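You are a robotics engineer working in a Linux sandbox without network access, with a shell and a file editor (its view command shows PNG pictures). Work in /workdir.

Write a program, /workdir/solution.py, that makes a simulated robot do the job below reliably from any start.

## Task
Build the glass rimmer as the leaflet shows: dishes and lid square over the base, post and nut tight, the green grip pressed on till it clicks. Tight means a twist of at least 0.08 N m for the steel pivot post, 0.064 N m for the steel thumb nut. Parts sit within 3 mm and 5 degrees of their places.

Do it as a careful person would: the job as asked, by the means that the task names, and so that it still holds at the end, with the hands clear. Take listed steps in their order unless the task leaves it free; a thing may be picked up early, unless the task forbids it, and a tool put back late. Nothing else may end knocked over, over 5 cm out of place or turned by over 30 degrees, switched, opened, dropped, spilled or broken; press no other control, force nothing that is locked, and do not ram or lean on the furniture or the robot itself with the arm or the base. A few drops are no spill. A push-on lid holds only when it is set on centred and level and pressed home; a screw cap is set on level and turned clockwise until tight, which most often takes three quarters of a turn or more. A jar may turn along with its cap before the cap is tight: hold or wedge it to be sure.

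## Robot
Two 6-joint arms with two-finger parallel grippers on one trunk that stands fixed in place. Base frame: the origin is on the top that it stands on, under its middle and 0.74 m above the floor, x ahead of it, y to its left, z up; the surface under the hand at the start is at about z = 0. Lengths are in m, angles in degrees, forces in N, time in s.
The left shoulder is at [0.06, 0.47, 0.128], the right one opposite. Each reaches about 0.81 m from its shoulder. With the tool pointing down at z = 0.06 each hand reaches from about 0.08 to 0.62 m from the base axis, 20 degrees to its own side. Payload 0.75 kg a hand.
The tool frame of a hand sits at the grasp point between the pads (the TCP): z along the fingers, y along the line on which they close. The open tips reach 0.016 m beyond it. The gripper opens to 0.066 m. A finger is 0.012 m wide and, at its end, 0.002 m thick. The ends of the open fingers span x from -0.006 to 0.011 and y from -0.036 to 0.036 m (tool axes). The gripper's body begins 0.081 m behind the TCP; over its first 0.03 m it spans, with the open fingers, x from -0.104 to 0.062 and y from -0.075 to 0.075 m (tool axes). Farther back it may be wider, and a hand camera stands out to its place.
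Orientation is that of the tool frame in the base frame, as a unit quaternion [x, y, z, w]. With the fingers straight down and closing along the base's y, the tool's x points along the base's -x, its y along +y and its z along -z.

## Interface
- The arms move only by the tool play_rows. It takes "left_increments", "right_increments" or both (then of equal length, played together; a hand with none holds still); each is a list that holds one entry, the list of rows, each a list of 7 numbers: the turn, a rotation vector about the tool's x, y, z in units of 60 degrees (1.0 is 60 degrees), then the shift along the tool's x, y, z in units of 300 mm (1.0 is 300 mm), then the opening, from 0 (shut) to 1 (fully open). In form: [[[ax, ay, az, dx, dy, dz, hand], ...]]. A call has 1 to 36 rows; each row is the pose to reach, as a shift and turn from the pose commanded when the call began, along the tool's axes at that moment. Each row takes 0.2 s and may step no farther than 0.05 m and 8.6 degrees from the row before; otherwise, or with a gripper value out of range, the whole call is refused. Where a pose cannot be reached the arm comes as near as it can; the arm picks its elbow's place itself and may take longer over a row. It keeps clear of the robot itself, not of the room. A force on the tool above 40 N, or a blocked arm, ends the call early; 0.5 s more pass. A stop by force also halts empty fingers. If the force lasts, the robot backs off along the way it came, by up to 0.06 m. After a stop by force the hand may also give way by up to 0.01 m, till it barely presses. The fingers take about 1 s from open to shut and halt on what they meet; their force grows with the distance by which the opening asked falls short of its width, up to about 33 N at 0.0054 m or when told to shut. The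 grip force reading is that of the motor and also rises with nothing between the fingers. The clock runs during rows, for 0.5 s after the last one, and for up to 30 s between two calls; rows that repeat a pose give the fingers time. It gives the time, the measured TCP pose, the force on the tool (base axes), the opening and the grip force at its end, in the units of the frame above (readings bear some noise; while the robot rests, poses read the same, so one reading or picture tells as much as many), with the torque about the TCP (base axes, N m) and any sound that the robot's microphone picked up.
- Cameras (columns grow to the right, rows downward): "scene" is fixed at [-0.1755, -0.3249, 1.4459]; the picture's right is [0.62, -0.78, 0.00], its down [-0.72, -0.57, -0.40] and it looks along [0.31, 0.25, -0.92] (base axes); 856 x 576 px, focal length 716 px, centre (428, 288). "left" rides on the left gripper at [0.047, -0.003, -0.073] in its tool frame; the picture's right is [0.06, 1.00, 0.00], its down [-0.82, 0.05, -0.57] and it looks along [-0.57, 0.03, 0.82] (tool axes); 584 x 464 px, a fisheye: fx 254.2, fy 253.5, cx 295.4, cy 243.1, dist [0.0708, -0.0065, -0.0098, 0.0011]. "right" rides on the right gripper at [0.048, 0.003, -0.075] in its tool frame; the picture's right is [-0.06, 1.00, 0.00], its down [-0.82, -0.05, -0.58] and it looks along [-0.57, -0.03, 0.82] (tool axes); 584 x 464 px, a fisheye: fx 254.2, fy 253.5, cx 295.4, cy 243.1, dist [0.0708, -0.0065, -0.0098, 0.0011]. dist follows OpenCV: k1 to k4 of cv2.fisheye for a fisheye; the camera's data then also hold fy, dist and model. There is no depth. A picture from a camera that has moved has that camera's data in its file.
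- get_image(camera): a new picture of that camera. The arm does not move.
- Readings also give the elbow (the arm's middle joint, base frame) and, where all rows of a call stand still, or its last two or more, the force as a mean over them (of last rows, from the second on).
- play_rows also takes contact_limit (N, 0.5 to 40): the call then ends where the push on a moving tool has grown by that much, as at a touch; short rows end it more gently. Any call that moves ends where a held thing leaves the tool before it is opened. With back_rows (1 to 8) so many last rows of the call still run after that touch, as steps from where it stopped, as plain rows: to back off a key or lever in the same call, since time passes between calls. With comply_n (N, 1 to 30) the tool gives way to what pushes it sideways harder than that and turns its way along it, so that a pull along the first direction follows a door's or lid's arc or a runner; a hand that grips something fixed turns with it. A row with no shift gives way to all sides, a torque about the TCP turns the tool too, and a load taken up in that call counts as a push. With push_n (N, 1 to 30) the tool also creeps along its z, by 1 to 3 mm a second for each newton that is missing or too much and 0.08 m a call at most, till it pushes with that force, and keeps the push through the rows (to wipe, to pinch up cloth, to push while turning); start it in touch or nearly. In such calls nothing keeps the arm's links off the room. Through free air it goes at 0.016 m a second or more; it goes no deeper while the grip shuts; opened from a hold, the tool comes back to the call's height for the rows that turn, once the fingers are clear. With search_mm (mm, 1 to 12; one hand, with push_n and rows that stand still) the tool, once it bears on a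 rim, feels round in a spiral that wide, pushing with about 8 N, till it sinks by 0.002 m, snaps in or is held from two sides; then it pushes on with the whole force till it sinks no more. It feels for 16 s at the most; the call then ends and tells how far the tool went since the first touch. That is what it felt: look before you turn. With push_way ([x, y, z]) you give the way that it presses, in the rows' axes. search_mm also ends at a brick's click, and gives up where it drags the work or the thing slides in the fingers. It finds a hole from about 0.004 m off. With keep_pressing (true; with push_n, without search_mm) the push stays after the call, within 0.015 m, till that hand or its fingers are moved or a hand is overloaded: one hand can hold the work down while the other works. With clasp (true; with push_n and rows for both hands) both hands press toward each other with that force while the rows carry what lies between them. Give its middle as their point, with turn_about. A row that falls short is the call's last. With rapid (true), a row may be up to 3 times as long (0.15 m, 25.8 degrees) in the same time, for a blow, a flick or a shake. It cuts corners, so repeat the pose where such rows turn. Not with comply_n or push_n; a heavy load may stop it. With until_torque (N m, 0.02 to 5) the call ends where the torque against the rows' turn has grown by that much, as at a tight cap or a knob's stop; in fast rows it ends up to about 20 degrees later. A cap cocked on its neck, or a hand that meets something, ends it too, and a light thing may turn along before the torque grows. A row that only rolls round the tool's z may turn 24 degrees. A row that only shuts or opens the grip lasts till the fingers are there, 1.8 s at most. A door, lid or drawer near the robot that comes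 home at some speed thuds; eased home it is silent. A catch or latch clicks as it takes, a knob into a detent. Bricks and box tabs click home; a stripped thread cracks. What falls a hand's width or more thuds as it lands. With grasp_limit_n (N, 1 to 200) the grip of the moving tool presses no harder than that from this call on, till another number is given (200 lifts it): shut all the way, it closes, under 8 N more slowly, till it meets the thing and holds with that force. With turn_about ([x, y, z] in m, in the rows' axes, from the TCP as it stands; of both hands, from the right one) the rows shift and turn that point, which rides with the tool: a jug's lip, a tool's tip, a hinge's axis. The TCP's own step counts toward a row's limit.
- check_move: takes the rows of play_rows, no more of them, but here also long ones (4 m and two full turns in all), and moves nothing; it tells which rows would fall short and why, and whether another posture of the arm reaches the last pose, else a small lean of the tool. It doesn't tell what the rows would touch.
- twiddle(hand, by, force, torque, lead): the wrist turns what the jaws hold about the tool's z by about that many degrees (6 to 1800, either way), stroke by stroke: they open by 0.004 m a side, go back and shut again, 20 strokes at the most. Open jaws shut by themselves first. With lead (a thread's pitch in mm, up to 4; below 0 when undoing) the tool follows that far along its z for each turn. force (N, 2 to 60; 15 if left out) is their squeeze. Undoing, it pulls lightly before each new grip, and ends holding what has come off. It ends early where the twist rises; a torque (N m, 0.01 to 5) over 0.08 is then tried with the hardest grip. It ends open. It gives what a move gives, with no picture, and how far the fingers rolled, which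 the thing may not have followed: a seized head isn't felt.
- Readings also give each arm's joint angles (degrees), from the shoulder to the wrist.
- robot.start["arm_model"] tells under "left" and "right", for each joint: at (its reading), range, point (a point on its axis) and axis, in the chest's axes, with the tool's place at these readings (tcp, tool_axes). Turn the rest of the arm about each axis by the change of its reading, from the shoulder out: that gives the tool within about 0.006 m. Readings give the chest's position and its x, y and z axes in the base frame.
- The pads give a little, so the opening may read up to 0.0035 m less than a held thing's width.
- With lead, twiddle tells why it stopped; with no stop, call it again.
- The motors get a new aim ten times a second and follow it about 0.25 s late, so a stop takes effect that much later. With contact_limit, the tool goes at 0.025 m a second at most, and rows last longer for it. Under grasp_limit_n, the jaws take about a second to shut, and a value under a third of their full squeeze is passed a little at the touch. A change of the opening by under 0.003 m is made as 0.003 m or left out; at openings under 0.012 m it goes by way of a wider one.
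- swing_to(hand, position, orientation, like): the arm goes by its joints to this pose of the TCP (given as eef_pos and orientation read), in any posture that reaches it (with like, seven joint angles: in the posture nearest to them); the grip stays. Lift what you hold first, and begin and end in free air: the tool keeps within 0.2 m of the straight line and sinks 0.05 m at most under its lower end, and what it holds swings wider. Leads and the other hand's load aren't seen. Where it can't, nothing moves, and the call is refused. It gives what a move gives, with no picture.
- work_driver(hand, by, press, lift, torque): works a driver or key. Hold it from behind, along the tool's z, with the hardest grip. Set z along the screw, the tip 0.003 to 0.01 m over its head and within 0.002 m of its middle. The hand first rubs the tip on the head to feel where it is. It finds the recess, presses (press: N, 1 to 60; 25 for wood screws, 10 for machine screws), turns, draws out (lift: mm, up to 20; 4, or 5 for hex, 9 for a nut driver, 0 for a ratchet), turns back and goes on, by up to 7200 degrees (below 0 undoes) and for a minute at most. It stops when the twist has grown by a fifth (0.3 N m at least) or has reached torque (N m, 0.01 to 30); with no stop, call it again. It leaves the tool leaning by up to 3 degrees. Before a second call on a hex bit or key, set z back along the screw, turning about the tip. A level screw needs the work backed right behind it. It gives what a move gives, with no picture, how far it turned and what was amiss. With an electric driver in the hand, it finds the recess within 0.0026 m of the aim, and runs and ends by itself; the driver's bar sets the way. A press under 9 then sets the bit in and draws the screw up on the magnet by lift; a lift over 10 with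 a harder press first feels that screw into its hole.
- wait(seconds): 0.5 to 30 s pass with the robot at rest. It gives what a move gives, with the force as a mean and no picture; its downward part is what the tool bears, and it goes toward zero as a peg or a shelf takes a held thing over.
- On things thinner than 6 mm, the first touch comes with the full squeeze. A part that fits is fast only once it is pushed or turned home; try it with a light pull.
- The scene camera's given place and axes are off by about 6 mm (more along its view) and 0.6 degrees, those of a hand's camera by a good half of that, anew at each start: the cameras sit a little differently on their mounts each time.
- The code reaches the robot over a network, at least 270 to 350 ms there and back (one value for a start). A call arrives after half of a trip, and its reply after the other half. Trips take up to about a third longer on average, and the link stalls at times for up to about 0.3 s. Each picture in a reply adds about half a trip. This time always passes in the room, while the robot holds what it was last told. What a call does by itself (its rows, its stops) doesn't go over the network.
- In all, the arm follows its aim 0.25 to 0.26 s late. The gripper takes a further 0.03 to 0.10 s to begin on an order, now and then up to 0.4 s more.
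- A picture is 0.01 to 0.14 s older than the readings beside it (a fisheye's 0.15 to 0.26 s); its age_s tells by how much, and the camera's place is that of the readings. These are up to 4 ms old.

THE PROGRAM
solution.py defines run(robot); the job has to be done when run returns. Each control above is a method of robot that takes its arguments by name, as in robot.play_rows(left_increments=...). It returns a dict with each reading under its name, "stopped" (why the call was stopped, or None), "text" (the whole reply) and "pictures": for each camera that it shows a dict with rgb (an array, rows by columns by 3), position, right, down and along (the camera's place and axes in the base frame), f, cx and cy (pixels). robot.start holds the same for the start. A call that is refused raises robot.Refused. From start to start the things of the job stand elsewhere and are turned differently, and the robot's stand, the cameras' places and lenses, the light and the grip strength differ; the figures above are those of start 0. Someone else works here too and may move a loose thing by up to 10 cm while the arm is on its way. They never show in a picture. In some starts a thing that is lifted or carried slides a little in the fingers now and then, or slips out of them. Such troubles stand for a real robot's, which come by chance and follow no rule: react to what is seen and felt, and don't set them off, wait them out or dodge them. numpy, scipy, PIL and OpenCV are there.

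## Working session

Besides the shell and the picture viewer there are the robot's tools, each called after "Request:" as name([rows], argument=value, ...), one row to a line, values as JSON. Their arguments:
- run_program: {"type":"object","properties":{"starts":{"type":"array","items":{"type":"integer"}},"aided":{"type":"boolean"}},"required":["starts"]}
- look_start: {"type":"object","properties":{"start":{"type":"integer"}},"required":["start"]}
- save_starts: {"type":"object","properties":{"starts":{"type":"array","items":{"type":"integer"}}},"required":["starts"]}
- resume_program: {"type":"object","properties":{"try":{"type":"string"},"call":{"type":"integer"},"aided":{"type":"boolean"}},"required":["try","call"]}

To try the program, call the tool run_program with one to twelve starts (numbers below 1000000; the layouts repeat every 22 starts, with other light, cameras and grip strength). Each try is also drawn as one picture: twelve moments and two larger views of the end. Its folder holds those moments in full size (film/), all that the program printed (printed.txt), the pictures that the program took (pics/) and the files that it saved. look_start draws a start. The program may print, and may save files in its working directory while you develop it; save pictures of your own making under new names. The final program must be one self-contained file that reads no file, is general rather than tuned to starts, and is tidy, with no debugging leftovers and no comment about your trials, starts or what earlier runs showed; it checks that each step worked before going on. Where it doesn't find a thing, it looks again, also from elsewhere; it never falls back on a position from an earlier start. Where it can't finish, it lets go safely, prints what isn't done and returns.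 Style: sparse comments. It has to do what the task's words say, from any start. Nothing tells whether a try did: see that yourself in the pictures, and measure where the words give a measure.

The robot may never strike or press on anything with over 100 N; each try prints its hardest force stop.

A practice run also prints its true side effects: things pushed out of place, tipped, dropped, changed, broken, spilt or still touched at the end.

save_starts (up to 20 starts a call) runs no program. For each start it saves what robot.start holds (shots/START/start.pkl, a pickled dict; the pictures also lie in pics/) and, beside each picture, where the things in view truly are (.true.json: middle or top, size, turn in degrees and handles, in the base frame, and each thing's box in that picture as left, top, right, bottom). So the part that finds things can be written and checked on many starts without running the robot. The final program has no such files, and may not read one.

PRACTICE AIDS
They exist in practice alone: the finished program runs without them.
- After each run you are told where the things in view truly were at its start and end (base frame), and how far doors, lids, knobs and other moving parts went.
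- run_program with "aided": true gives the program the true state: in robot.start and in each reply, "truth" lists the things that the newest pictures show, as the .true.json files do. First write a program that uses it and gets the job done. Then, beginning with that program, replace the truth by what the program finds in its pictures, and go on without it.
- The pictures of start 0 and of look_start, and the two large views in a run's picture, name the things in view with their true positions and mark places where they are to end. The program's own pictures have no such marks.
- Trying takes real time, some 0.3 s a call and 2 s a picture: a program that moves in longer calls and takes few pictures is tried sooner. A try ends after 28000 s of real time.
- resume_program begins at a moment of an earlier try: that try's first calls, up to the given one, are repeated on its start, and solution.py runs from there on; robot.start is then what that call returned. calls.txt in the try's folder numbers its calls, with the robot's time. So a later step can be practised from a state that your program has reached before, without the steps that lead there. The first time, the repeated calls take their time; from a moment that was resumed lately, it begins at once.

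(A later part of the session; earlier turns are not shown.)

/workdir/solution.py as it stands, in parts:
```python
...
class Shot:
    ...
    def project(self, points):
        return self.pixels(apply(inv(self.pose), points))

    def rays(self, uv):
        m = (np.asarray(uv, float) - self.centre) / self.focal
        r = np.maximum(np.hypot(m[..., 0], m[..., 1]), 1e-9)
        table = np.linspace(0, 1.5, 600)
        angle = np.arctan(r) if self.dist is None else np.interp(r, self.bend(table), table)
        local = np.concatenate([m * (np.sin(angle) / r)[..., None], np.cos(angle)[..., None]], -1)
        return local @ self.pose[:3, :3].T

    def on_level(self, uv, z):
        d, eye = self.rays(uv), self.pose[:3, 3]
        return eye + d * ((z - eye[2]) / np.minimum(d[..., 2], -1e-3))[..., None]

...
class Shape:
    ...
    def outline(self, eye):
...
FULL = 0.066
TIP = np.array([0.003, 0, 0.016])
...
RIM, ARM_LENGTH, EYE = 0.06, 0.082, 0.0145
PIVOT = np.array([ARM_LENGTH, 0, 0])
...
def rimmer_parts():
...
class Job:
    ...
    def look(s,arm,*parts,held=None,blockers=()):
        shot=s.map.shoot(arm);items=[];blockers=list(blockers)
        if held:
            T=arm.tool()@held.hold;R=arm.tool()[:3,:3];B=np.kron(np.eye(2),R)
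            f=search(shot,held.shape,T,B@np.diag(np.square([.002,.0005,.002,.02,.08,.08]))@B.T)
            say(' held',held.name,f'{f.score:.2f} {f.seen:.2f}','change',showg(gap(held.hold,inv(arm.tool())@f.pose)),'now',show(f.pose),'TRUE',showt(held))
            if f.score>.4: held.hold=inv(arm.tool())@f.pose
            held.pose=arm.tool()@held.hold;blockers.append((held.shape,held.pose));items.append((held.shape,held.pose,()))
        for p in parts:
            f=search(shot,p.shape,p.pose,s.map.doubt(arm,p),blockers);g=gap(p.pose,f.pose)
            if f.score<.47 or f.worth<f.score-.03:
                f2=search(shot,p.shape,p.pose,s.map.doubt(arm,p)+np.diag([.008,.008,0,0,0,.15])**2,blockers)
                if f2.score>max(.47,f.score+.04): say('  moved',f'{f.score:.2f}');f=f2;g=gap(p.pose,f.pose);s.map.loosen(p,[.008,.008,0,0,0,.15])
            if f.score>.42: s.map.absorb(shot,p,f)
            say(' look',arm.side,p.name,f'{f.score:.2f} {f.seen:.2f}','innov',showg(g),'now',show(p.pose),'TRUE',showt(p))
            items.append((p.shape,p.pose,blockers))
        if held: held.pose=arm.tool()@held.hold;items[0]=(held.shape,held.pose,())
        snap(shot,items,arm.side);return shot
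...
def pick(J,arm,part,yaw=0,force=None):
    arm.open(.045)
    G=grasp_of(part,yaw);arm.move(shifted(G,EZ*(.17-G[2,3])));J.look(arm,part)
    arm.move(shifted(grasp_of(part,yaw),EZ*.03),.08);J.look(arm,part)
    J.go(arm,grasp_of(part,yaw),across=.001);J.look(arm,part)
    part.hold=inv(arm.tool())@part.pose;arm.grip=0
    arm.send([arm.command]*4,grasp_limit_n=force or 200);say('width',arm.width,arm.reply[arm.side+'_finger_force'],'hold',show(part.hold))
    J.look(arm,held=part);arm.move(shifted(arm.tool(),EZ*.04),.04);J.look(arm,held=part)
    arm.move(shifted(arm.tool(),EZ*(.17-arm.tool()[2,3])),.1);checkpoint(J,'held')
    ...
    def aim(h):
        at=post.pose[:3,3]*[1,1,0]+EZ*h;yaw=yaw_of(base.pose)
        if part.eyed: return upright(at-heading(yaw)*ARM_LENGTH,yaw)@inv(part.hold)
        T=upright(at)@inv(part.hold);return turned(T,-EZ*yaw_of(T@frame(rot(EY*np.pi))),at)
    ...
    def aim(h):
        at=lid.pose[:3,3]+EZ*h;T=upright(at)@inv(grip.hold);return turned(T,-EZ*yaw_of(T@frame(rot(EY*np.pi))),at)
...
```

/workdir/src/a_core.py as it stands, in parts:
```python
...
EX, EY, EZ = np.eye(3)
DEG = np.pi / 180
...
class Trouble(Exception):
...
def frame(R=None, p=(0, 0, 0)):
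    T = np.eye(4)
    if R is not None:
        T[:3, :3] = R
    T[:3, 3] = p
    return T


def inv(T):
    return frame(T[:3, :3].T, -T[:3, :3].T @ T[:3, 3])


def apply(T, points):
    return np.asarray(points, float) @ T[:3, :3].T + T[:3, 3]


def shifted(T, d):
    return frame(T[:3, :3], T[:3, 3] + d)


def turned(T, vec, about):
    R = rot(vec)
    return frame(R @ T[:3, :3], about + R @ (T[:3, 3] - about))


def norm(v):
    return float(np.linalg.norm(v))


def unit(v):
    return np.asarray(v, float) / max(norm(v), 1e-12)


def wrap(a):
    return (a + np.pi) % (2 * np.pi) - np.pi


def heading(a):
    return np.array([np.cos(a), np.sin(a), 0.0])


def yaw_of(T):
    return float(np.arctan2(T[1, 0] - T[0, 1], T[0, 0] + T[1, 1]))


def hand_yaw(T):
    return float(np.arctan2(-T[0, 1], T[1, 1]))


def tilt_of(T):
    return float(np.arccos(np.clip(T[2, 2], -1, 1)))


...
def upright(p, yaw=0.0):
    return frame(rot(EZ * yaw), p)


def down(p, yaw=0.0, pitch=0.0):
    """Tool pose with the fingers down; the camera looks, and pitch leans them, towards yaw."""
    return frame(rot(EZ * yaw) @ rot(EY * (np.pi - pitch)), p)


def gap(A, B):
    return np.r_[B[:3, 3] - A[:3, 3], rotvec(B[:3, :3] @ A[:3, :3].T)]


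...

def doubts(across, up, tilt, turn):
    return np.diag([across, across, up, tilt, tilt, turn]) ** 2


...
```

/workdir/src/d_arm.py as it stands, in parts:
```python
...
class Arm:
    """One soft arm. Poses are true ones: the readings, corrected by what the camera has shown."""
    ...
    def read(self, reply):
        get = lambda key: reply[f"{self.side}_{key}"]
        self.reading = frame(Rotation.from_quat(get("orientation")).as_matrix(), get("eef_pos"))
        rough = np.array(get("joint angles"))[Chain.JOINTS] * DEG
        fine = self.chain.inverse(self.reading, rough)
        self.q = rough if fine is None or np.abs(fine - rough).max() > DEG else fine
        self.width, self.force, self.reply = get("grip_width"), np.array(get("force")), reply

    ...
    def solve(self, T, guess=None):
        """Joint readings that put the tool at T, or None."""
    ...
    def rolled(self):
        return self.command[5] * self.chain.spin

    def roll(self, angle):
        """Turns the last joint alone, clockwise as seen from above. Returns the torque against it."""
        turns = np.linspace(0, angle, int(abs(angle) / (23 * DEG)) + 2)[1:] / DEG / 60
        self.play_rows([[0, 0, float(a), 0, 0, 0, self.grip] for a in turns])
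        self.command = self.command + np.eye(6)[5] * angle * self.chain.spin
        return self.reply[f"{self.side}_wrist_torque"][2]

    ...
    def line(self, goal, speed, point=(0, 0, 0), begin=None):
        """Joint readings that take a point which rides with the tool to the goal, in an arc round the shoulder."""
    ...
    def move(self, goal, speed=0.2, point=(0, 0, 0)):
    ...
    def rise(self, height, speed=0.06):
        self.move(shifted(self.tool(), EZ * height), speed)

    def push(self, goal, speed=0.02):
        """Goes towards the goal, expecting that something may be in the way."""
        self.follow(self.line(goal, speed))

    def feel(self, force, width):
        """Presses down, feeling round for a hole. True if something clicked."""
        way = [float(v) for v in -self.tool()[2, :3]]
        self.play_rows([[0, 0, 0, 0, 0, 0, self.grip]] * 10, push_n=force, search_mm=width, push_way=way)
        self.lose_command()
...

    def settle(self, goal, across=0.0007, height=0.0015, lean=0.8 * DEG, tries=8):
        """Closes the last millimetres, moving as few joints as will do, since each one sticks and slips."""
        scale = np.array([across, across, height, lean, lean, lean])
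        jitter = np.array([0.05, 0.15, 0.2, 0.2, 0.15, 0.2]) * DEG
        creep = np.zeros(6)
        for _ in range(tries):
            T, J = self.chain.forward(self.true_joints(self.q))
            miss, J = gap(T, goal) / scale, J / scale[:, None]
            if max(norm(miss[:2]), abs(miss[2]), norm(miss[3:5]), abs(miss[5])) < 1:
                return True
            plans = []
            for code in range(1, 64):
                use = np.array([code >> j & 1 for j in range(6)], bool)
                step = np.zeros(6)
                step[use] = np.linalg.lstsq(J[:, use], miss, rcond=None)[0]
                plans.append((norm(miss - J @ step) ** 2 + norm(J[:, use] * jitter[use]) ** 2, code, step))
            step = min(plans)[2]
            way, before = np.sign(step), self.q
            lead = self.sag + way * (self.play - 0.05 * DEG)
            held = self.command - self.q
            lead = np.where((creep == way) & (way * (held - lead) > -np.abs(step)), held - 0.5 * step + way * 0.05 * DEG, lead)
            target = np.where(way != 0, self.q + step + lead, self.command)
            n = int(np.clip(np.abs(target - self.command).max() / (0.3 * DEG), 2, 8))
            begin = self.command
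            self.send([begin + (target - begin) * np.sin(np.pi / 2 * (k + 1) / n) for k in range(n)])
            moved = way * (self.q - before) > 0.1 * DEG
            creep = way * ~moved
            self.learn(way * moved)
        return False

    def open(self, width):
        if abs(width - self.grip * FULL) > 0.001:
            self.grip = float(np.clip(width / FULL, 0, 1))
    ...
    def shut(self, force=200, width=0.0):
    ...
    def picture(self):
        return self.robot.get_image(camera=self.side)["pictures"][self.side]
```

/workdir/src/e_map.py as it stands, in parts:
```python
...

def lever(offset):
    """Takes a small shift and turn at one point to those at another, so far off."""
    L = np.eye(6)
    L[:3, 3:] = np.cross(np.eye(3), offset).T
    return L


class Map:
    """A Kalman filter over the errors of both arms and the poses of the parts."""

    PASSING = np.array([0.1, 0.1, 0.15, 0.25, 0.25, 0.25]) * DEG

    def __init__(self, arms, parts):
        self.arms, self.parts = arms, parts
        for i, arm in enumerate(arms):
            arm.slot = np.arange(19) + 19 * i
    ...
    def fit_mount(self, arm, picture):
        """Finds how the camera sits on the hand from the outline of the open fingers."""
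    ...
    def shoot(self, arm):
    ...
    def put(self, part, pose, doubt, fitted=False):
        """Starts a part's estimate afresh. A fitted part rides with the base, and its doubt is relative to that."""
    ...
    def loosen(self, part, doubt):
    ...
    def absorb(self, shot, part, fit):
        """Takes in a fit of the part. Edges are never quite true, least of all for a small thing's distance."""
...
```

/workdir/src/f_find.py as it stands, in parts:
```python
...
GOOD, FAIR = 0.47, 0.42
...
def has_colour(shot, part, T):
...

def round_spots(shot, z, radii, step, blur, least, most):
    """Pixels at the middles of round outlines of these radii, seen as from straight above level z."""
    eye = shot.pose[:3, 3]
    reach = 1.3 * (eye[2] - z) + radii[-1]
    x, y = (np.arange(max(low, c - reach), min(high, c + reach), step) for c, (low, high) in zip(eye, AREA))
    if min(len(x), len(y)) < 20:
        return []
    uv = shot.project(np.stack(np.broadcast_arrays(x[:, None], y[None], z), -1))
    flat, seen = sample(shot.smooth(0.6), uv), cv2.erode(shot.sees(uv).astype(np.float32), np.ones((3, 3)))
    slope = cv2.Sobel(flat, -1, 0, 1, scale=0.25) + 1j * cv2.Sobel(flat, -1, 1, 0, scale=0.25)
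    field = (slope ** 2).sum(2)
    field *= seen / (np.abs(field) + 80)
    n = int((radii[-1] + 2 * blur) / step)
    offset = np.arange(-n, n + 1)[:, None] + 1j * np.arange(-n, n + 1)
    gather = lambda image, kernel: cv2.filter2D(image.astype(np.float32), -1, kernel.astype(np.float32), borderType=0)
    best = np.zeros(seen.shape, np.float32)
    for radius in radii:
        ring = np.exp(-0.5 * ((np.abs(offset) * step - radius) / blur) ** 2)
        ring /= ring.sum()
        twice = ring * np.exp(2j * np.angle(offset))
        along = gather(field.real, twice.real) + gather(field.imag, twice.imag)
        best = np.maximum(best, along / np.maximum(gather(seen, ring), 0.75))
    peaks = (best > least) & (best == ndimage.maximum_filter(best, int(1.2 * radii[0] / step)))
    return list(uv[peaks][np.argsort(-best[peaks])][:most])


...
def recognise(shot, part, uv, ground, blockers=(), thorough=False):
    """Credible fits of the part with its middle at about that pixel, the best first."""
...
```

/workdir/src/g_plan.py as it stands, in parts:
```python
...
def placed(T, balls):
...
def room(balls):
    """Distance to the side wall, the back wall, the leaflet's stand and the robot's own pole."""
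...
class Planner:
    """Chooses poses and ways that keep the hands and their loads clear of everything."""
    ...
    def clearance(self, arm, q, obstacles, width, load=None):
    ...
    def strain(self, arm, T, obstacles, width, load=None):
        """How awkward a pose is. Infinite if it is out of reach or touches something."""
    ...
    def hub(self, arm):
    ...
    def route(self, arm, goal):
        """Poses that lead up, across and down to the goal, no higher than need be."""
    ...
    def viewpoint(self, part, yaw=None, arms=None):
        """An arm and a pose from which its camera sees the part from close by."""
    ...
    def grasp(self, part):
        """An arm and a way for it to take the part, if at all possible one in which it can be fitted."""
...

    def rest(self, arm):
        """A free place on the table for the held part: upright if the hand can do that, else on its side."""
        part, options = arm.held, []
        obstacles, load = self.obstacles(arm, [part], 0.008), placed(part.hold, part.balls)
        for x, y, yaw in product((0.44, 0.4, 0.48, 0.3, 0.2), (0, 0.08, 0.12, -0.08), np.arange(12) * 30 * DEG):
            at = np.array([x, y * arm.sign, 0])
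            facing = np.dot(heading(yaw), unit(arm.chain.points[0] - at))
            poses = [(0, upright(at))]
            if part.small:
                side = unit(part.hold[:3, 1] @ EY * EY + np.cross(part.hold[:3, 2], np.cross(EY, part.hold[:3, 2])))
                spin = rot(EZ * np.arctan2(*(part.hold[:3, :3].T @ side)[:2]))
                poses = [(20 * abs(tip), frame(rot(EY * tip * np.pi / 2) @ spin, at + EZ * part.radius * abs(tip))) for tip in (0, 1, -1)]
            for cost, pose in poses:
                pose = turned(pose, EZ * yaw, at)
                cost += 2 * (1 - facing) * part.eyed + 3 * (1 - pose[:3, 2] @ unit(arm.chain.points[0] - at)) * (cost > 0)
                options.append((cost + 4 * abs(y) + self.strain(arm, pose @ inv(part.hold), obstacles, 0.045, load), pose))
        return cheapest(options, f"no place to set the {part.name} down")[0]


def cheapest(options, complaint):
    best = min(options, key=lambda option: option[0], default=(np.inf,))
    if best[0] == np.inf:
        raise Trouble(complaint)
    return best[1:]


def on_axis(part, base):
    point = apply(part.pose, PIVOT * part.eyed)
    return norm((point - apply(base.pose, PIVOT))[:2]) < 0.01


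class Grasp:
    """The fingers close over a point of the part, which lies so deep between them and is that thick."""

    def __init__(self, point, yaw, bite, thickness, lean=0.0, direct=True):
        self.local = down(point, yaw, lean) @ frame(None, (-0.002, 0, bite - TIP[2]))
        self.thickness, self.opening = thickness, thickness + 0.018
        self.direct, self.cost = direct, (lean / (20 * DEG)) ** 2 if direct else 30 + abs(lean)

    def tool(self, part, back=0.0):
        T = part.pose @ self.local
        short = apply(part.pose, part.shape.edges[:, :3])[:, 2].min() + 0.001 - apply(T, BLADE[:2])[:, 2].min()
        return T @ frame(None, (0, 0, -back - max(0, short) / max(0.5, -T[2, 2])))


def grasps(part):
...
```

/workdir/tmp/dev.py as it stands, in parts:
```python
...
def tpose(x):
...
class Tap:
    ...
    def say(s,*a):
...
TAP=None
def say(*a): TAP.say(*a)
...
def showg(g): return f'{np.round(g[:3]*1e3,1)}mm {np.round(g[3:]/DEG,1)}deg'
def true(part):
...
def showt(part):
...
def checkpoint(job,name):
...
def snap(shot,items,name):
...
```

```bash
cd /workdir && python - <<'EOF'
s=open('src/g_plan.py').read()
i=s.index('    def rest(');j=s.index('def cheapest(')
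s=s[:i]+'''    def rest(self, arm):
        """A tool pose that sets the held part on a free place: upright if the hand can do that, else on its side."""
        part, options = arm.held, []
        obstacles, load = self.obstacles(arm, [part], 0.012), placed(part.hold, part.balls)
        level = np.arctan2(-part.hold[0, 2], -part.hold[2, 2])
        for yaw, tip in product(np.arange(12) * 30 * DEG, (0, 1, -1) if part.small else (0,)):
            T = down((0, 0, 0), yaw, level + tip * np.pi / 2)
            pose = T @ part.hold
            for x, y in product((0.44, 0.4, 0.48, 0.3, 0.2), (0, 0.05, 0.1, -0.08)) if T[2, 2] < -0.2 else ():
                at = np.array([x, y * arm.sign, 0.0005])
                U = shifted(T, at - (pose[0, 3], pose[1, 3], lowest(part, pose)))
                facing = pose[:3, 2 if tip else 0] @ unit(arm.chain.points[0] - at)
                cost = 30 * abs(tip) + 3 * (1 - facing) * bool(tip or part.eyed) + 6 * abs(y)
                options.append((cost + self.strain(arm, U, obstacles, 0.045, load), U))
        return cheapest(options, f"no place to set the {part.name} down")[0]

    def drag(self, base, goal):
        """An arm and a way to take the base by its wall and slide it to the goal."""
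        options = []
        for arm, way in product(self.arms, grasps(base)):
            obstacles, ends = self.obstacles(arm, [base]), (base.pose @ way.local, goal @ way.local)
            cost = sum(self.strain(arm, T, obstacles, way.opening) for T in ends)
            if cost < np.inf:
                hold, begin = inv(way.local), arm.solve(ends[0])
                path = arm.line(ends[1], 1, hold[:3, 3], begin)
                free = min(self.clearance(arm, q, obstacles, 0.01, placed(hold, base.balls)) for q in path[::2])
                options.append((cost + abs(path[-1][5] - begin[5]) + 500 * max(0, 0.01 - free), arm, way))
        return cheapest(options, "no way to slide the base")

    def prop(self, arm, base):
        """A tool pose with the shut fingers on the base's floor, leaning away from the post."""
        obstacles, options = self.obstacles(arm, [base]), []
        for turn, lean in product(np.arange(5) * 15, (35, 30)):
            T = down(apply(base.pose, (-0.007, 0, 0.007)), yaw_of(base.pose) + np.pi + turn * DEG * arm.sign, -lean * DEG)
            T = T @ frame(None, -TIP)
            options.append((self.strain(arm, T, obstacles, 0) + abs(turn - 45) / 15 + (35 - lean) / 2, T))
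        return cheapest(options, "no way to hold the base")[0]


def lowest(part, pose):
    return apply(pose, part.shape.edges[:, :3])[:, 2].min()


'''+s[j:]
s=s.replace("short = apply(part.pose, part.shape.edges[:, :3])[:, 2].min() + 0.001","short = lowest(part, part.pose) + 0.001")
open('src/g_plan.py','w').write(s)

s=open('src/d_arm.py').read()
s=s.replace("def settle(self, goal, across=0.0007, height=0.0015, lean=0.8 * DEG, tries=8):","def settle(self, goal, across=0.0007, height=0.0015, lean=0.8 * DEG, point=(0, 0, 0)):")
s=s.replace("        for _ in range(tries):\n            T, J","        for _ in range(8):\n            T, J")
s=s.replace("            miss, J = gap(T, goal) / scale, J / scale[:, None]\n","            L = lever(T[:3, :3] @ point) / scale[:, None]\n            miss, J = L @ gap(T, goal), L @ J\n")
open('src/d_arm.py','w').write(s)
s=open('src/e_map.py').read()
i=s.index('def lever(');j=s.index('class Map:')
lever=s[i:j];open('src/e_map.py','w').write(s[:i]+s[j:])
s=open('src/a_core.py').read()
s=s.replace('def doubts(',lever+'def doubts(');open('src/a_core.py','w').write(s)
EOF
cat > src/h_hands.py <<'EOF'


# ---------------------------------------------------------------- looking, taking and setting down

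# Hand places (y mirrored for the right arm) and headings from which the cameras cover the table.
STATIONS = [((0.27, 0.06, 0.18), 0), ((0.36, 0.28, 0.18), -100), ((0.38, 0.3, 0.18), 20), ((0.35, 0.35, 0.18), 140),
            ((0.26, 0.2, 0.18), 160), ((0.42, 0.08, 0.18), -20), ((0.24, 0.08, 0.18), -120)]
NUDGE = doubts(0.008, 0, 0, 9 * DEG)


class Hands:
    """What both arms can do with a loose part."""

    def __init__(self, robot):
        self.robot = robot
        self.arms = [Arm(robot, side) for side in ("left", "right")]
        self.parts = rimmer_parts()
        self.base, self.post, self.lid = self.parts[0], self.parts[1], self.parts[9]
        self.map, self.plan = Map(self.arms, self.parts), Planner(self.arms, self.parts)
        self.propping = None

    def go(self, arm, goal):
        for T in self.plan.route(arm, goal):
            d = gap(arm.tool(), T)
            if norm(d[:3]) > 0.004 or norm(d[3:]) > 2 * DEG:
                arm.move(T, 0.2 if norm(d[:2]) > 0.05 else 0.1)

    def park(self, arm):
        if norm(gap(arm.tool(), self.plan.hub(arm))[:3]) > 0.03:
            self.go(arm, self.plan.hub(arm))

    def travel(self, arm, goal):
        for other in self.arms:
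            if other not in (arm, self.propping):
                self.park(other)
        self.go(arm, goal)

    def blockers(self, part):
        close = lambda p: part.lost or norm((p.pose - part.pose)[:2, 3]) < 0.16
        return [(p.shape, p.pose) for p in self.parts if p is not part and not p.lost and close(p)]

    def track(self, shot, part):
        """Corrects the map by the part's outline. False if the picture doesn't show it near its place."""
        blockers, doubt = self.blockers(part), self.map.doubt(shot.arm, part)
        fit = search(shot, part.shape, part.pose, doubt, blockers)
        if (fit.score < GOOD or fit.worth < fit.score - 0.03) and not (part.fitted and part.small):
            wider = search(shot, part.shape, part.pose, doubt + NUDGE, blockers)
            if wider.score > max(GOOD, fit.score + 0.04) and wider.seen > 0.25:
                self.map.loosen(self.base if part.fitted else part, NUDGE)
                fit = wider
        if fit.score > FAIR:
            self.map.absorb(shot, part, fit)
        return fit.score > FAIR

    def refit(self, shot):
        """Finds how the held part lies in the fingers, in which it may have slid."""
        part, tool = shot.arm.held, shot.arm.tool()
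        axes = lever(part.pose[:3, 3] - apply(tool, TIP)) @ np.kron(np.eye(2), tool[:3, :3])
        firm, slid = (search(shot, part.shape, part.pose, axes @ np.diag(np.square(d)) @ axes.T, self.blockers(part))
                      for d in ((0.001, 0.0004, 0.001, 0.01, 0.02, 0.02), (0.004, 0.001, 0.004, 0.04, 0.15, 0.1)))
        fit = slid if slid.score > firm.score + 0.04 else firm
        if fit.score > FAIR:
            part.pose, part.hold = fit.pose, inv(tool) @ fit.pose
        elif fit.score < 0.25 or not has_colour(shot, part, part.pose):
            self.lose(shot.arm)
            raise Trouble(f"the {part.name} is no longer in the fingers")

    def look(self, arm, *parts, refit=True):
        """Takes a picture and follows these parts in it. True if it shows the first one."""
        shot = self.map.shoot(arm)
        if arm.held and refit:
            self.refit(shot)
        return all([self.track(shot, part) for part in parts][:1])

    def note(self, shot, part, fit):
        """Enters a newly recognised part in the map."""
        at, flat = fit.pose[:3, 3], tilt_of(fit.pose) < 11 * DEG
        if part is self.base:
            self.map.put(part, upright(at * (1, 1, 0), yaw_of(fit.pose)), doubts(0.03, 0.0002, 0.002, 0.3))
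        elif part.small and flat:
            self.map.put(part, upright(at), doubts(0.03, 0.004, 0.5 * DEG, 0.5 * DEG))
        else:
            self.map.put(part, fit.pose, doubts(0.03, 0.004, (6 if part.small else 3) * DEG, 6 * DEG))
        self.map.absorb(shot, part, fit)

    def scan(self, shot):
        """Searches a picture for all parts whose places aren't known."""
        for small, settings in ((False, (0.026, (0.052, 0.056, 0.06), 0.002, 0.002)), (True, (0.02, (0.012, 0.0145), 0.001, 0.0015))):
            for uv in round_spots(shot, *settings):
                wanted = {p.name: p for p in self.parts if p.small == small and p.lost}
                if wanted and not self.taken(shot, uv, small):
                    rivals = {self.base.name: self.base, self.lid.name: self.lid} if not small else {}
                    fits = [(fit.worth, fit, p) for p in {**rivals, **wanted}.values()
                            for fit in recognise(shot, p, uv, 0 if p is self.base else 0.008)[:1]]
                    _, fit, part = max(fits, key=lambda f: f[0], default=(0, None, None))
                    if part and part.lost and room(placed(fit.pose, part.balls)) > -0.02:
                        self.note(shot, part, fit)

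    def taken(self, shot, uv, small):
        known = [placed(p.pose, p.balls if small else np.array([(0, 0, 0.01, 0.03 * (not p.small))])) for p in self.parts if not p.lost]
        balls = np.vstack(known + [np.zeros(4)])
        miss = np.linalg.norm(np.cross(balls[:, :3] - shot.pose[:3, 3], shot.rays(uv)), axis=1)
        return (miss < balls[:, 3] + 0.005 * small).any()

    def survey(self, arm, station):
        (x, y, z), yaw = station
        arm.open(FULL)
        self.travel(arm, down((x, y * arm.sign, z), yaw * DEG * arm.sign))
        shot = self.map.shoot(arm)
        for part in self.parts:
            if not (part.lost or part.small or part.fitted) and norm((part.pose - shot.pose)[:2, 3]) < 0.2:
                self.track(shot, part)
        self.scan(shot)

    def find(self, part):
        """Looks from one station after another, beginning near where the part was last seen."""
        last = HOME if part.pose is None else part.pose
        distance = lambda arm, station: norm(np.multiply(station[0][:2], (1, arm.sign)) - last[:2, 3])
        for arm, station in sorted(product(self.arms, STATIONS), key=lambda option: distance(*option)):
            if not part.lost:
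                return
            self.survey(arm, station)
        if part.lost:
            raise Trouble(f"the {part.name} is nowhere to be seen")

    def inspect(self, part):
        """Makes sure from close by where and how the part lies, and searches for it if it is gone."""
        for _ in range(4):
            self.find(part)
            arm, T = self.plan.viewpoint(part)
            shot, fits = self.close_up(arm, T, part)
            if part.small and (not fits or tilt_of(fits[0].pose) > 11 * DEG):
                first = shot
                shot, more = self.close_up(*self.plan.viewpoint(part, hand_yaw(T) + np.pi, [arm]), part)
                again = lambda picture, fit: search(picture, part.shape, fit.pose, doubts(0.002, 0.002, 4 * DEG, 4 * DEG), self.blockers(part), 1)
                both = [(f, again(first, f)) for f in more] + [(again(shot, f), f) for f in fits]
                both = [pair for pair in both if pair[0].score > FAIR]
                merit = lambda pair: pair[0].score + pair[1].score + 0.05 * (tilt_of(pair[0].pose) < 11 * DEG)
                fits = [pair[0] for pair in sorted(both, key=merit, reverse=True)]
            if fits:
                return self.note(shot, part, fits[0])
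            part.lost = True
            self.scan(shot)
        raise Trouble(f"the {part.name} can't be made out")

    def close_up(self, arm, T, part):
        arm.open(FULL)
        self.travel(arm, T)
        shot = self.map.shoot(arm)
        uv, ground = shot.project(apply(part.pose, part.middle)), lowest(part, part.pose)
        radii, step = ((0.012, 0.0145), 0.001) if part.small else ((part.radius,), 0.002)
        level = apply(part.pose, part.middle)[2]
        off = lambda spot: norm(shot.on_level(spot, level) - shot.on_level(uv, level))
        for spot in [s for s in round_spots(shot, level, radii, step, 0.002) if off(s) < 0.02][:1] + [uv]:
            fits = recognise(shot, part, spot, ground, self.blockers(part), True)
            if fits:
                break
        return shot, fits

    def align(self, arm, aim, marks, within=0.001, point=(0, 0, 0), refit=True):
        """Takes the tool to a pose that depends on what the camera sees, till it is there."""
        for _ in range(4):
            if norm(gap(arm.tool(), aim())[:3]) > 0.005:
                arm.move(aim(), 0.05)
            arm.settle(aim(), within, point=point)
            if not self.look(arm, *marks, refit=refit):
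                raise Trouble(f"the {marks[0].name} isn't where it was")
            miss = apply(aim(), point) - apply(arm.tool(), point)
            if norm(miss[:2]) < 1.4 * within and abs(miss[2]) < 0.002:
                return

    def take(self, arm, part, way):
        arm.open(max(way.opening, 0.04))
        self.travel(arm, way.tool(part, 0.05))
        if not self.look(arm, part):
            raise Trouble(f"the {part.name} isn't where it was")
        arm.open(way.opening)
        arm.move(way.tool(part, 0.02), 0.06)
        self.look(arm, part)
        self.align(arm, lambda: way.tool(part), [part])
        soft = part.kind == "sponge"
        arm.shut(width=0.0225 * soft)
        if not soft and not way.thickness - 0.005 < arm.width < way.thickness + 0.002:
            raise Trouble(f"the fingers missed the {part.name}")
        arm.held, part.hold = part, inv(arm.tool()) @ part.pose
        part.hold[1, 3] -= apply(part.hold, way.point)[1]

    def pick(self, part):
        """Lifts the part. If it can't be taken the way it is to be fitted, it is first set down elsewhere."""
        for _ in range(4):
            arm, way = self.plan.grasp(part)
            self.take(arm, part, way)
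            self.look(arm)
            arm.rise(0.03, 0.04)
            self.look(arm)
            if way.direct:
                return arm
            self.set_down(arm)
            self.inspect(part)
        raise Trouble(f"the {part.name} won't lie so that it can be taken")

    def set_down(self, arm):
        T = self.plan.rest(arm)
        self.travel(arm, shifted(T, EZ * 0.025))
        self.look(arm)
        T = shifted(arm.tool(), -EZ * lowest(arm.held, arm.held.pose))
        arm.push(T, 0.03)
        arm.push(shifted(T, EZ * (T[2, 3] - arm.tool()[2, 3])))
        self.let_go(arm, 0.018)
        self.withdraw(arm)

    def let_go(self, arm, slack):
        part, arm.held = arm.held, None
        self.map.put(part, arm.tool() @ part.hold, doubts(0.002, 0.002, 0.02, 0.04))
        arm.open(arm.width + slack)

    def withdraw(self, arm, by=0.04):
        arm.move(arm.tool() @ frame(None, (0, 0, -by)), 0.06)

    def lose(self, arm):
        arm.held.pose, arm.held.lost = arm.tool() @ arm.held.hold, True
        arm.held = None
EOF
cat > src/i_job.py <<'EOF'


# ---------------------------------------------------------------- the job

HOME = upright((0.282, 0, 0), np.pi)
STUD_TOP, SHOULDER, POST_TOP, PEG_TOP = 0.018, 0.1, 0.1145, 0.118


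class Job(Hands):

    def prepare(self):
        """Finds the parts, and each arm's errors from several views of the base."""
        for arm in self.arms:
            if not self.map.fit_mount(arm, self.robot.start["pictures"][arm.side]):
                self.park(arm)
                self.map.fit_mount(arm, arm.picture())
        for arm in self.arms[::-1]:
            self.survey(arm, STATIONS[0])
            for yaw, z in ((50, 0.08), (-45, 0.15), (-125, 0.07)):
                self.find(self.base)
                yaw *= DEG * arm.sign
                self.travel(arm, down(self.base.pose[:3, 3] + EZ * z - heading(yaw) * 0.04, yaw))
                self.base.lost = not self.look(arm, self.base)
            for station in STATIONS[1:5]:
                self.survey(arm, station)

    def centre_base(self):
        """Slides the base to where both arms reach the post well, with its lug towards the robot."""
        for _ in range(4):
            self.inspect(self.base)
            miss = gap(self.base.pose, HOME)
            if norm(miss[:2]) < 0.025 and abs(miss[5]) < 15 * DEG:
                return
            arm, way = self.plan.drag(self.base, HOME)
            self.take(arm, self.base, way)
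            arm.move(shifted(HOME @ inv(self.base.hold), EZ * 0.001), 0.06, self.base.hold[:3, 3])
            self.let_go(arm, 0.02)
            arm.rise(0.04)
        raise Trouble("the base won't slide to the middle")

    def marks(self):
        """The parts by which the camera locates the post."""
        top = [p for p in self.parts if p.eyed and p.done][-1]
        return [top] + [self.base] * (top is not self.base) + [self.post] * (self.post.done and not self.parts[10].fitted)

    def place(self, part, z):
        """The part's pose on the rimmer, with its underside at that height."""
        base, yaw = self.base.pose, yaw_of(self.base.pose)
        if part.kind in ("sponge", "grip"):
            at = (self.lid.pose if part.kind == "grip" else base)[:3, 3]
        else:
            at = apply(self.post.pose, EZ * z) if self.post.done else apply(base, PIVOT)
        return upright(np.r_[at[:2], z] - heading(yaw) * ARM_LENGTH * part.eyed, yaw)

    def holding(self, arm, z, turn=0.0):
        """The tool pose that has the held part there, with the camera on the lug's side or so far round."""
        place = self.place(arm.held, z)
        T = place @ inv(arm.held.hold)
        return T if arm.held.eyed else turned(T, EZ * (yaw_of(place) + np.pi + turn - hand_yaw(T)), place[:3, 3])

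    def height(self, arm):
        return apply(arm.tool() @ arm.held.hold, PIVOT * arm.held.eyed)[2]

    def bring(self, arm, z, turn=0.0):
        """Carries the held part over its place and looks for the rimmer there."""
        self.map.loosen(self.base, doubts(0.001, 0, 0, 0.5 * DEG))
        self.travel(arm, self.holding(arm, z, turn))
        if not self.look(arm, *self.marks()):
            raise Trouble("the base isn't where it was")

    def hover(self, arm, z, within, drift=np.zeros(3)):
        point = apply(arm.held.hold, PIVOT * arm.held.eyed)
        self.align(arm, lambda: shifted(self.holding(arm, z), -drift), self.marks(), within, point)

    def mate(self, arm, top, within=0.0007):
        """Lowers the held part's hole over what ends at that height. If it catches, lifts it and aims anew."""
        drift = np.zeros(3)
        for attempt in range(6):
            self.hover(arm, top + 0.002 + within, within, drift)
            before = arm.tool() @ arm.held.hold
            arm.push(shifted(self.holding(arm, top - 0.009), -drift))
            drift = np.clip(0.7 * gap(before, arm.tool() @ arm.held.hold)[:3] * (1, 1, 0), -0.0015, 0.0015)
            if self.height(arm) > top - 0.003 and attempt % 2:
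                arm.feel(8, 3)
            self.map.loosen(self.base, doubts(0.001, 0, 0, 0.5 * DEG))
            if self.height(arm) < top - 0.003:
                return
            arm.move(shifted(arm.tool(), EZ * 0.005), 0.03)
        raise Trouble(f"the {arm.held.name} won't go on")

    def fix(self, part, z):
        """Checks that the part sits on the rimmer at about that height, and lets it ride with the base."""
        place, centre = self.place(part, z), PIVOT * part.eyed
        miss = apply(part.pose, centre) - apply(place, centre)
        if norm(miss[:2]) > 0.004 or abs(miss[2]) > 0.0035 or tilt_of(part.pose) > 5 * DEG:
            raise Trouble(f"the {part.name} doesn't sit in its place")
        turn = lever(-part.pose[:3, :3] @ centre)[:, 5:] * 1.5 * DEG * part.eyed
        pose = turned(place, EZ * self.skew(part) * part.eyed, apply(place, centre))
        self.map.put(part, pose, doubts(0.0003, 0.0005, 0.2 * DEG, 0.2 * DEG) + turn @ turn.T, fitted=True)

    def skew(self, part):
        return wrap(yaw_of(part.pose) - yaw_of(self.base.pose))

    def screw(self, arm, part, tips, thickness, squeeze):
        """Turns the part stroke by stroke with the fingertips at that height, till the fingers slip on it."""
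        def around():
            T = down(self.place(part, tips)[:3, 3], hand_yaw(arm.tool()))
            return T @ frame(None, (-0.0005, 0, -TIP[2]))

        arm.open(thickness + 0.013)
        arm.move(around(), 0.04)
        idle = np.mean([arm.roll(8 * DEG) for _ in range(9)][1:])
        for _ in range(11):
            arm.roll(-150 * DEG - arm.rolled())
            self.map.loosen(self.base, doubts(0.0015, 0, 0, DEG))
            self.map.loosen(part, doubts(0, 0.001, 0, 0))
            self.align(arm, around, self.marks() + [part])
            arm.shut(squeeze)
            if abs(arm.width - thickness + 0.001) > 0.003:
                raise Trouble(f"the fingers missed the {part.name}")
            tight = False
            while arm.rolled() < 100 * DEG and not tight:
                tight = arm.roll(45 * DEG) > idle + 0.06 and sorted(arm.roll(7 * DEG) for _ in range(6))[-2] > idle + 0.1
            arm.open(thickness + 0.013)
            if tight:
                self.map.loosen(self.base, doubts(0.0015, 0, 0, DEG))
                self.look(arm, *self.marks(), part)
                return self.fix(part, part.seat)
        raise Trouble(f"the {part.name} doesn't get tight")

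    def prop_base(self, arm):
        self.propping = arm
        self.go(arm, shifted(self.plan.prop(arm, self.base), EZ * 0.06))
        if not self.look(arm, self.base):
            raise Trouble("the base isn't where it was")
        arm.open(0)
        T = self.plan.prop(arm, self.base)
        arm.move(shifted(T, EZ * 0.012), 0.06)
        arm.push(shifted(T, -EZ * 0.008))
        self.map.loosen(self.base, doubts(0.002, 0, 0, DEG))

    def free_base(self):
        arm, self.propping = self.propping, None
        if arm:
            arm.rise(0.05)

    def fit_post(self, post):
        arm = self.pick(post)
        self.go(arm, shifted(self.plan.hub(arm), EZ * 0.02))
        self.prop_base(self.arms[arm is self.arms[0]])
        self.bring(arm, 0.05)
        self.mate(arm, STUD_TOP)
        self.let_go(arm, 0.012)
        self.look(arm, self.base, post)
        self.fix(post, STUD_TOP - 0.005)
        self.screw(arm, post, 0.078, 0.014, 200)
        arm.rise(0.06)
        self.park(arm)
        self.free_base()

    def fit_sponge(self, sponge):
        arm = self.pick(sponge)
        obstacles = self.plan.obstacles(arm, [sponge, self.base], 0.01)
        turn, = cheapest([(self.plan.strain(arm, self.holding(arm, sponge.seat, a), obstacles, 0.035), a)
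                          for a in np.arange(24) * 15 * DEG], "no way to lay the sponge in")
        self.bring(arm, 0.05, turn)
        self.align(arm, lambda: self.holding(arm, 0.031, turn), [self.base])
        arm.move(self.holding(arm, sponge.seat + 0.003, turn), 0.03)
        self.let_go(arm, 0.008)
        arm.rise(0.04)
        self.centre_sponge(arm, sponge)

    def centre_sponge(self, arm, sponge):
        """Spreads the fingers in the sponge's hole till it lies in the middle of the base."""
        for _ in range(4):
            arm.open(FULL)
            self.travel(*self.plan.viewpoint(sponge, arms=[arm]))
            self.map.loosen(sponge, doubts(0.003, 0.002, DEG, 0))
            if not self.look(arm, sponge, self.base):
                raise Trouble("the sponge isn't in the base")
            miss = (sponge.pose - self.base.pose)[:3, 3] * (1, 1, 0)
            if norm(miss) < 0.0018 and sponge.pose[2, 3] < sponge.seat + 0.003:
                return self.fix(sponge, sponge.seat)
            obstacles = self.plan.obstacles(arm, [sponge, self.base], 0.003)
            inside = lambda yaw: down(self.base.pose[:3, 3] + EZ * 0.016, yaw) @ frame(None, -TIP)
            across = np.arctan2(miss[1], miss[0]) + np.pi / 2
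            yaw, = cheapest([(self.plan.strain(arm, inside(across + a + b), obstacles, 0.04) + 9 * b * b, across + a + b)
                             for a in (0, np.pi) for b in (0, 0.3, -0.3, 0.6, -0.6)], "no way to centre the sponge")
            arm.open(0.02)
            self.travel(arm, shifted(inside(yaw), EZ * 0.03))
            self.align(arm, lambda: inside(yaw), [self.base])
            arm.open(0.041)
            arm.open(0.025)
            arm.rise(0.04)
        raise Trouble("the sponge won't lie in the middle")

    def fit_ring(self, part):
        """Threads a dish, a spacer or the lid on the post."""
        arm = self.pick(part)
        self.bring(arm, 0.135)
        self.mate(arm, POST_TOP, 0.0015)
        self.mate(arm, SHOULDER)
        if part.seat < 0.085:
            arm.push(self.holding(arm, part.seat + 0.005), 0.04)
        self.look(arm, *self.marks(), refit=False)
        arm.push(self.holding(arm, part.seat - 0.001))
        self.let_go(arm, 0.014)
        self.square(arm, part)
        arm.rise(0.135 - arm.tool()[2, 3])

    def square(self, arm, part):
        """Swings a dish by its ring till it is over the base."""
        for _ in range(4):
            self.map.loosen(self.base, doubts(0.001, 0, 0, 0.5 * DEG))
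            if not self.look(arm, part, *self.marks()):
                raise Trouble(f"the {part.name} isn't on the post")
            if not part.eyed or abs(self.skew(part)) < 0.8 * DEG:
                break
            arm.shut()
            before = arm.tool()
            arm.settle(turned(before, -EZ * self.skew(part), apply(part.pose, PIVOT)), 0.002, 0.003, 0.4 * DEG)
            self.map.put(part, arm.tool() @ inv(before) @ part.pose, doubts(0.002, 0.001, DEG, 2 * DEG))
            arm.open(0.043)
        self.fix(part, part.seat)

    def fit_nut(self, nut):
        arm = self.pick(nut)
        self.bring(arm, 0.14)
        self.mate(arm, POST_TOP)
        self.let_go(arm, 0.012)
        self.look(arm, nut, self.lid)
        self.fix(nut, POST_TOP - 0.0065)
        self.screw(arm, nut, nut.seat + 0.008, 0.03, 12)
        arm.rise(0.04)

    def fit_grip(self, grip):
        arm = self.pick(grip)
        self.map.loosen(self.lid, doubts(0.001, 0, 0, DEG))
        self.bring(arm, 0.15)
        for _ in range(4):
            self.hover(arm, PEG_TOP + 0.003, 0.0007)
            clicked = arm.feel(18, 3) or self.height(arm) < PEG_TOP - 0.003 and arm.feel(30, 1)
            self.map.loosen(self.lid, doubts(0.002, 0, 0, 2 * DEG))
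            if clicked:
                break
            arm.rise(PEG_TOP + 0.006 - self.height(arm), 0.03)
        else:
            raise Trouble("the grip doesn't click")
        self.let_go(arm, 0.016)
        self.look(arm, self.lid, grip)
        self.fix(grip, grip.seat)
        arm.rise(0.04)

    def fit(self, part):
        if part is self.base:
            self.centre_base()
        else:
            self.inspect(part)
            steps = {"post": self.fit_post, "sponge": self.fit_sponge, "nut": self.fit_nut, "grip": self.fit_grip}
            steps.get(part.kind, self.fit_ring)(part)
        part.done = True

    def recover(self):
        """Gets both hands empty and clear after a step has gone wrong."""
        for arm in self.arms:
            if arm is self.propping:
                continue
            if arm.held and arm.width < 0.002:
                self.lose(arm)
            if arm.held is self.base:
                self.let_go(arm, 0.02)
            if arm.held:
                self.set_down(arm)
            arm.open(max(arm.grip * FULL, min(FULL, arm.width + 0.014)))
            self.park(arm)
        self.free_base()

    def build(self):
        if self.base.pose is None:
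            self.prepare()
        for part in self.parts:
            for attempt in range(5):
                if part.done:
                    break
                try:
                    self.fit(part)
                except Trouble as trouble:
                    print(f"{part.name}: {trouble}")
                    self.recover()
            if not part.done:
                raise Trouble(f"the {part.name} couldn't be fitted")
        for arm in self.arms:
            self.park(arm)
EOF
cat > src/z_run.py <<'EOF'


def run(robot):
    job = Job(robot)
    try:
        job.build()
        print("The rimmer is built.")
    except (Trouble, robot.Refused) as trouble:
        print(f"Stopped: {trouble}. Not done: {', '.join(p.name for p in job.parts if not p.done)}.")
EOF
python - <<'EOF'
s=open('/workdir/src/g_plan.py').read()
s=s.replace("self.thickness, self.opening = thickness, thickness + 0.018","self.point, self.thickness, self.opening = point, thickness, thickness + 0.018")
open('/workdir/src/g_plan.py','w').write(s)
s=open('/workdir/src/f_find.py').read()
s=s.replace("def round_spots(shot, z, radii, step, blur, least, most):","def round_spots(shot, z, radii, step, blur):").replace("(best > least)","(best > 0.1)").replace("[:most])","[:14])")
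open('/workdir/src/f_find.py','w').write(s)
EOF
cat > tmp/dev2.py <<'EOF'


# ---- logging wrappers
def wrap_method(cls,name,before=None,after=None):
    f=getattr(cls,name)
    def g(s,*a,**k):
        c=before(s,*a,**k) if before else None
        r=f(s,*a,**k)
        if after: after(c,r,s,*a,**k)
        return r
    setattr(cls,name,g)
def rel(part):
    x=true(part)
    if x is None: return 'unseen'
    T=tpose(x)
    if part.small: d=apply(part.pose,[0,0,part.height/2])-x['centre']
    else: d=(part.pose-T)[:3,3]
    return f"err {np.round(d*1e3,1)}"+(f" yaw {wrap(yaw_of(part.pose)-yaw_of(T))/DEG:.1f}" if part.eyed else '')+(f" tilt {tilt_of(part.pose)/DEG:.0f}/{x['tilt']}" if x['tilt']>1 or tilt_of(part.pose)>.03 else '')
LAST=[]
_search=search
def search(*a,**k):
    f=_search(*a,**k);LAST.append(f);del LAST[:-4];return f
ITEMS=[]
def _flush():
    if ITEMS:
        shot,n=ITEMS[0];m=TAP.n;TAP.n=n;snap(shot,ITEMS[1:],shot.arm.side);TAP.n=m;ITEMS.clear()
def _shot(c,r,s,arm): _flush();ITEMS.append((r,TAP.n))
wrap_method(Map,'shoot',None,_shot)
def _pre(s,shot,part=None,*a): LAST.clear();return (part or shot.arm.held).pose,shot.arm.held and shot.arm.held.hold
def _scores(): return '/'.join(f'{f.score:.2f}' for f in LAST)+f' s{LAST[-1].seen:.2f}'
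def _track(c,r,s,shot,part):
    ITEMS.append((part.shape,part.pose,s.blockers(part)));say('  see',part.name,_scores(),'' if r else 'MISS','d',np.round(gap(c[0],part.pose)[:3]*1e3,1),rel(part))
wrap_method(Hands,'track',_pre,_track)
def _refit(c,r,s,shot):
    p=shot.arm.held;ITEMS.append((p.shape,p.pose,()));say('  held',p.name,_scores(),'d',showg(gap(c[1],p.hold)),rel(p))
wrap_method(Hands,'refit',_pre,_refit)
def _note(c,r,s,shot,part,fit):
    ITEMS.append((part.shape,part.pose,()));say(' NOTE',part.name,f'{fit.score:.2f}',np.round(part.pose[:3,3]*1e3),rel(part))
wrap_method(Hands,'note',None,_note)
wrap_method(Hands,'take',lambda s,arm,part,way:say('TAKE',arm.side,part.name,'direct' if way.direct else 'STAGE',f'yaw {hand_yaw(way.tool(part))/DEG:.0f} lean {180-tilt_of(way.tool(part))/DEG:.0f}',np.round(arm.solve(way.tool(part))/DEG)),lambda c,r,s,arm,*a:say(' width',arm.width,arm.reply[arm.side+'_finger_force']))
wrap_method(Hands,'inspect',lambda s,p:say('INSPECT',p.name))
wrap_method(Hands,'survey',lambda s,a,st:say('SURVEY',a.side,st))
wrap_method(Hands,'set_down',lambda s,a:say('SET DOWN',a.held.name))
wrap_method(Hands,'let_go',None,lambda c,r,s,a,k:say(' let go'))
wrap_method(Arm,'push',None,lambda c,r,s,goal,*a:say(' push',showg(gap(goal,s.tool())),s.force,s.held and np.round(apply(s.tool()@s.held.hold,PIVOT*s.held.eyed)[2]*1e3,1)))
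wrap_method(Arm,'settle',lambda *a,**k:TAP.n,lambda c,r,s,goal,*a,**k:say('  settle',r,TAP.n-c,showg(gap(goal,s.tool()))))
ROLLS=[]
def _roll(c,r,s,a):
    if a>0: ROLLS.append(f"{'*' if a<.3 else ''}{r*100:.0f}")
    elif ROLLS: say(' rolls',' '.join(ROLLS));ROLLS.clear()
wrap_method(Arm,'roll',None,_roll)
def _fix(s,part,z):
    if ROLLS: say(' rolls',' '.join(ROLLS));ROLLS.clear()
    c=PIVOT*part.eyed;say('FIX',part.name,np.round((apply(part.pose,c)-apply(s.place(part,z),c))*1e3,1),f'skew {s.skew(part)/DEG:.1f}' if part.eyed else '','TRUE',showt(part),'base',showt(s.base))
wrap_method(Job,'fix',_fix)
wrap_method(Job,'mate',lambda s,a,top,*k:say('MATE',a.held.name,top))
wrap_method(Job,'fit',lambda s,p:(checkpoint(s,p.kind),say('FIT',p.name,f'cpu {time.process_time():.0f}')))
def _rec(s): say('TROUBLE',repr(sys.exc_info()[1]),[f.name for f in traceback.extract_tb(sys.exc_info()[2]) if f.name!='g']);_flush()
wrap_method(Job,'recover',_rec)
wrap_method(Job,'prepare',None,lambda c,r,s:say('LOST',[p.name for p in s.parts if p.lost],[np.round(a.errors[:6]/DEG,1) for a in s.arms]))
import sys
def main(robot,J):
    J=J or Job(robot)
    try:
        if STOP:
            J.parts[STOP:]=[p for p in J.parts[STOP:]]
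            f=Job.fit
            def fit(s,p):
                if s.parts.index(p)>=STOP: checkpoint(s,p.kind);raise KeyboardInterrupt
                f(s,p)
            Job.fit=fit
        J.build();say('BUILT');print('built')
    except KeyboardInterrupt: say('PAUSED')
    finally: _flush()
EOF
cat > build.sh <<'EOF'
#!/bin/bash
# build.sh [checkpoint.pkl|-] [stop index]   (dev build);  build.sh final
cd /workdir
if [ "$1" = final ]; then cat src/*.py > solution.py; else
cat src/[a-y]*.py tmp/dev.py tmp/dev2.py > solution.py
if [ -n "$1" -a "$1" != - ]; then echo "RESUME='$(base64 -w0 $1)'" >> solution.py; else echo "RESUME=None" >> solution.py; fi
echo "STOP=${2:-0}" >> solution.py; fi
python -c "import solution" && echo built
EOF
./build.sh - 2; python -m pyflakes solution.py 2>/dev/null | head
```

```text
built
```

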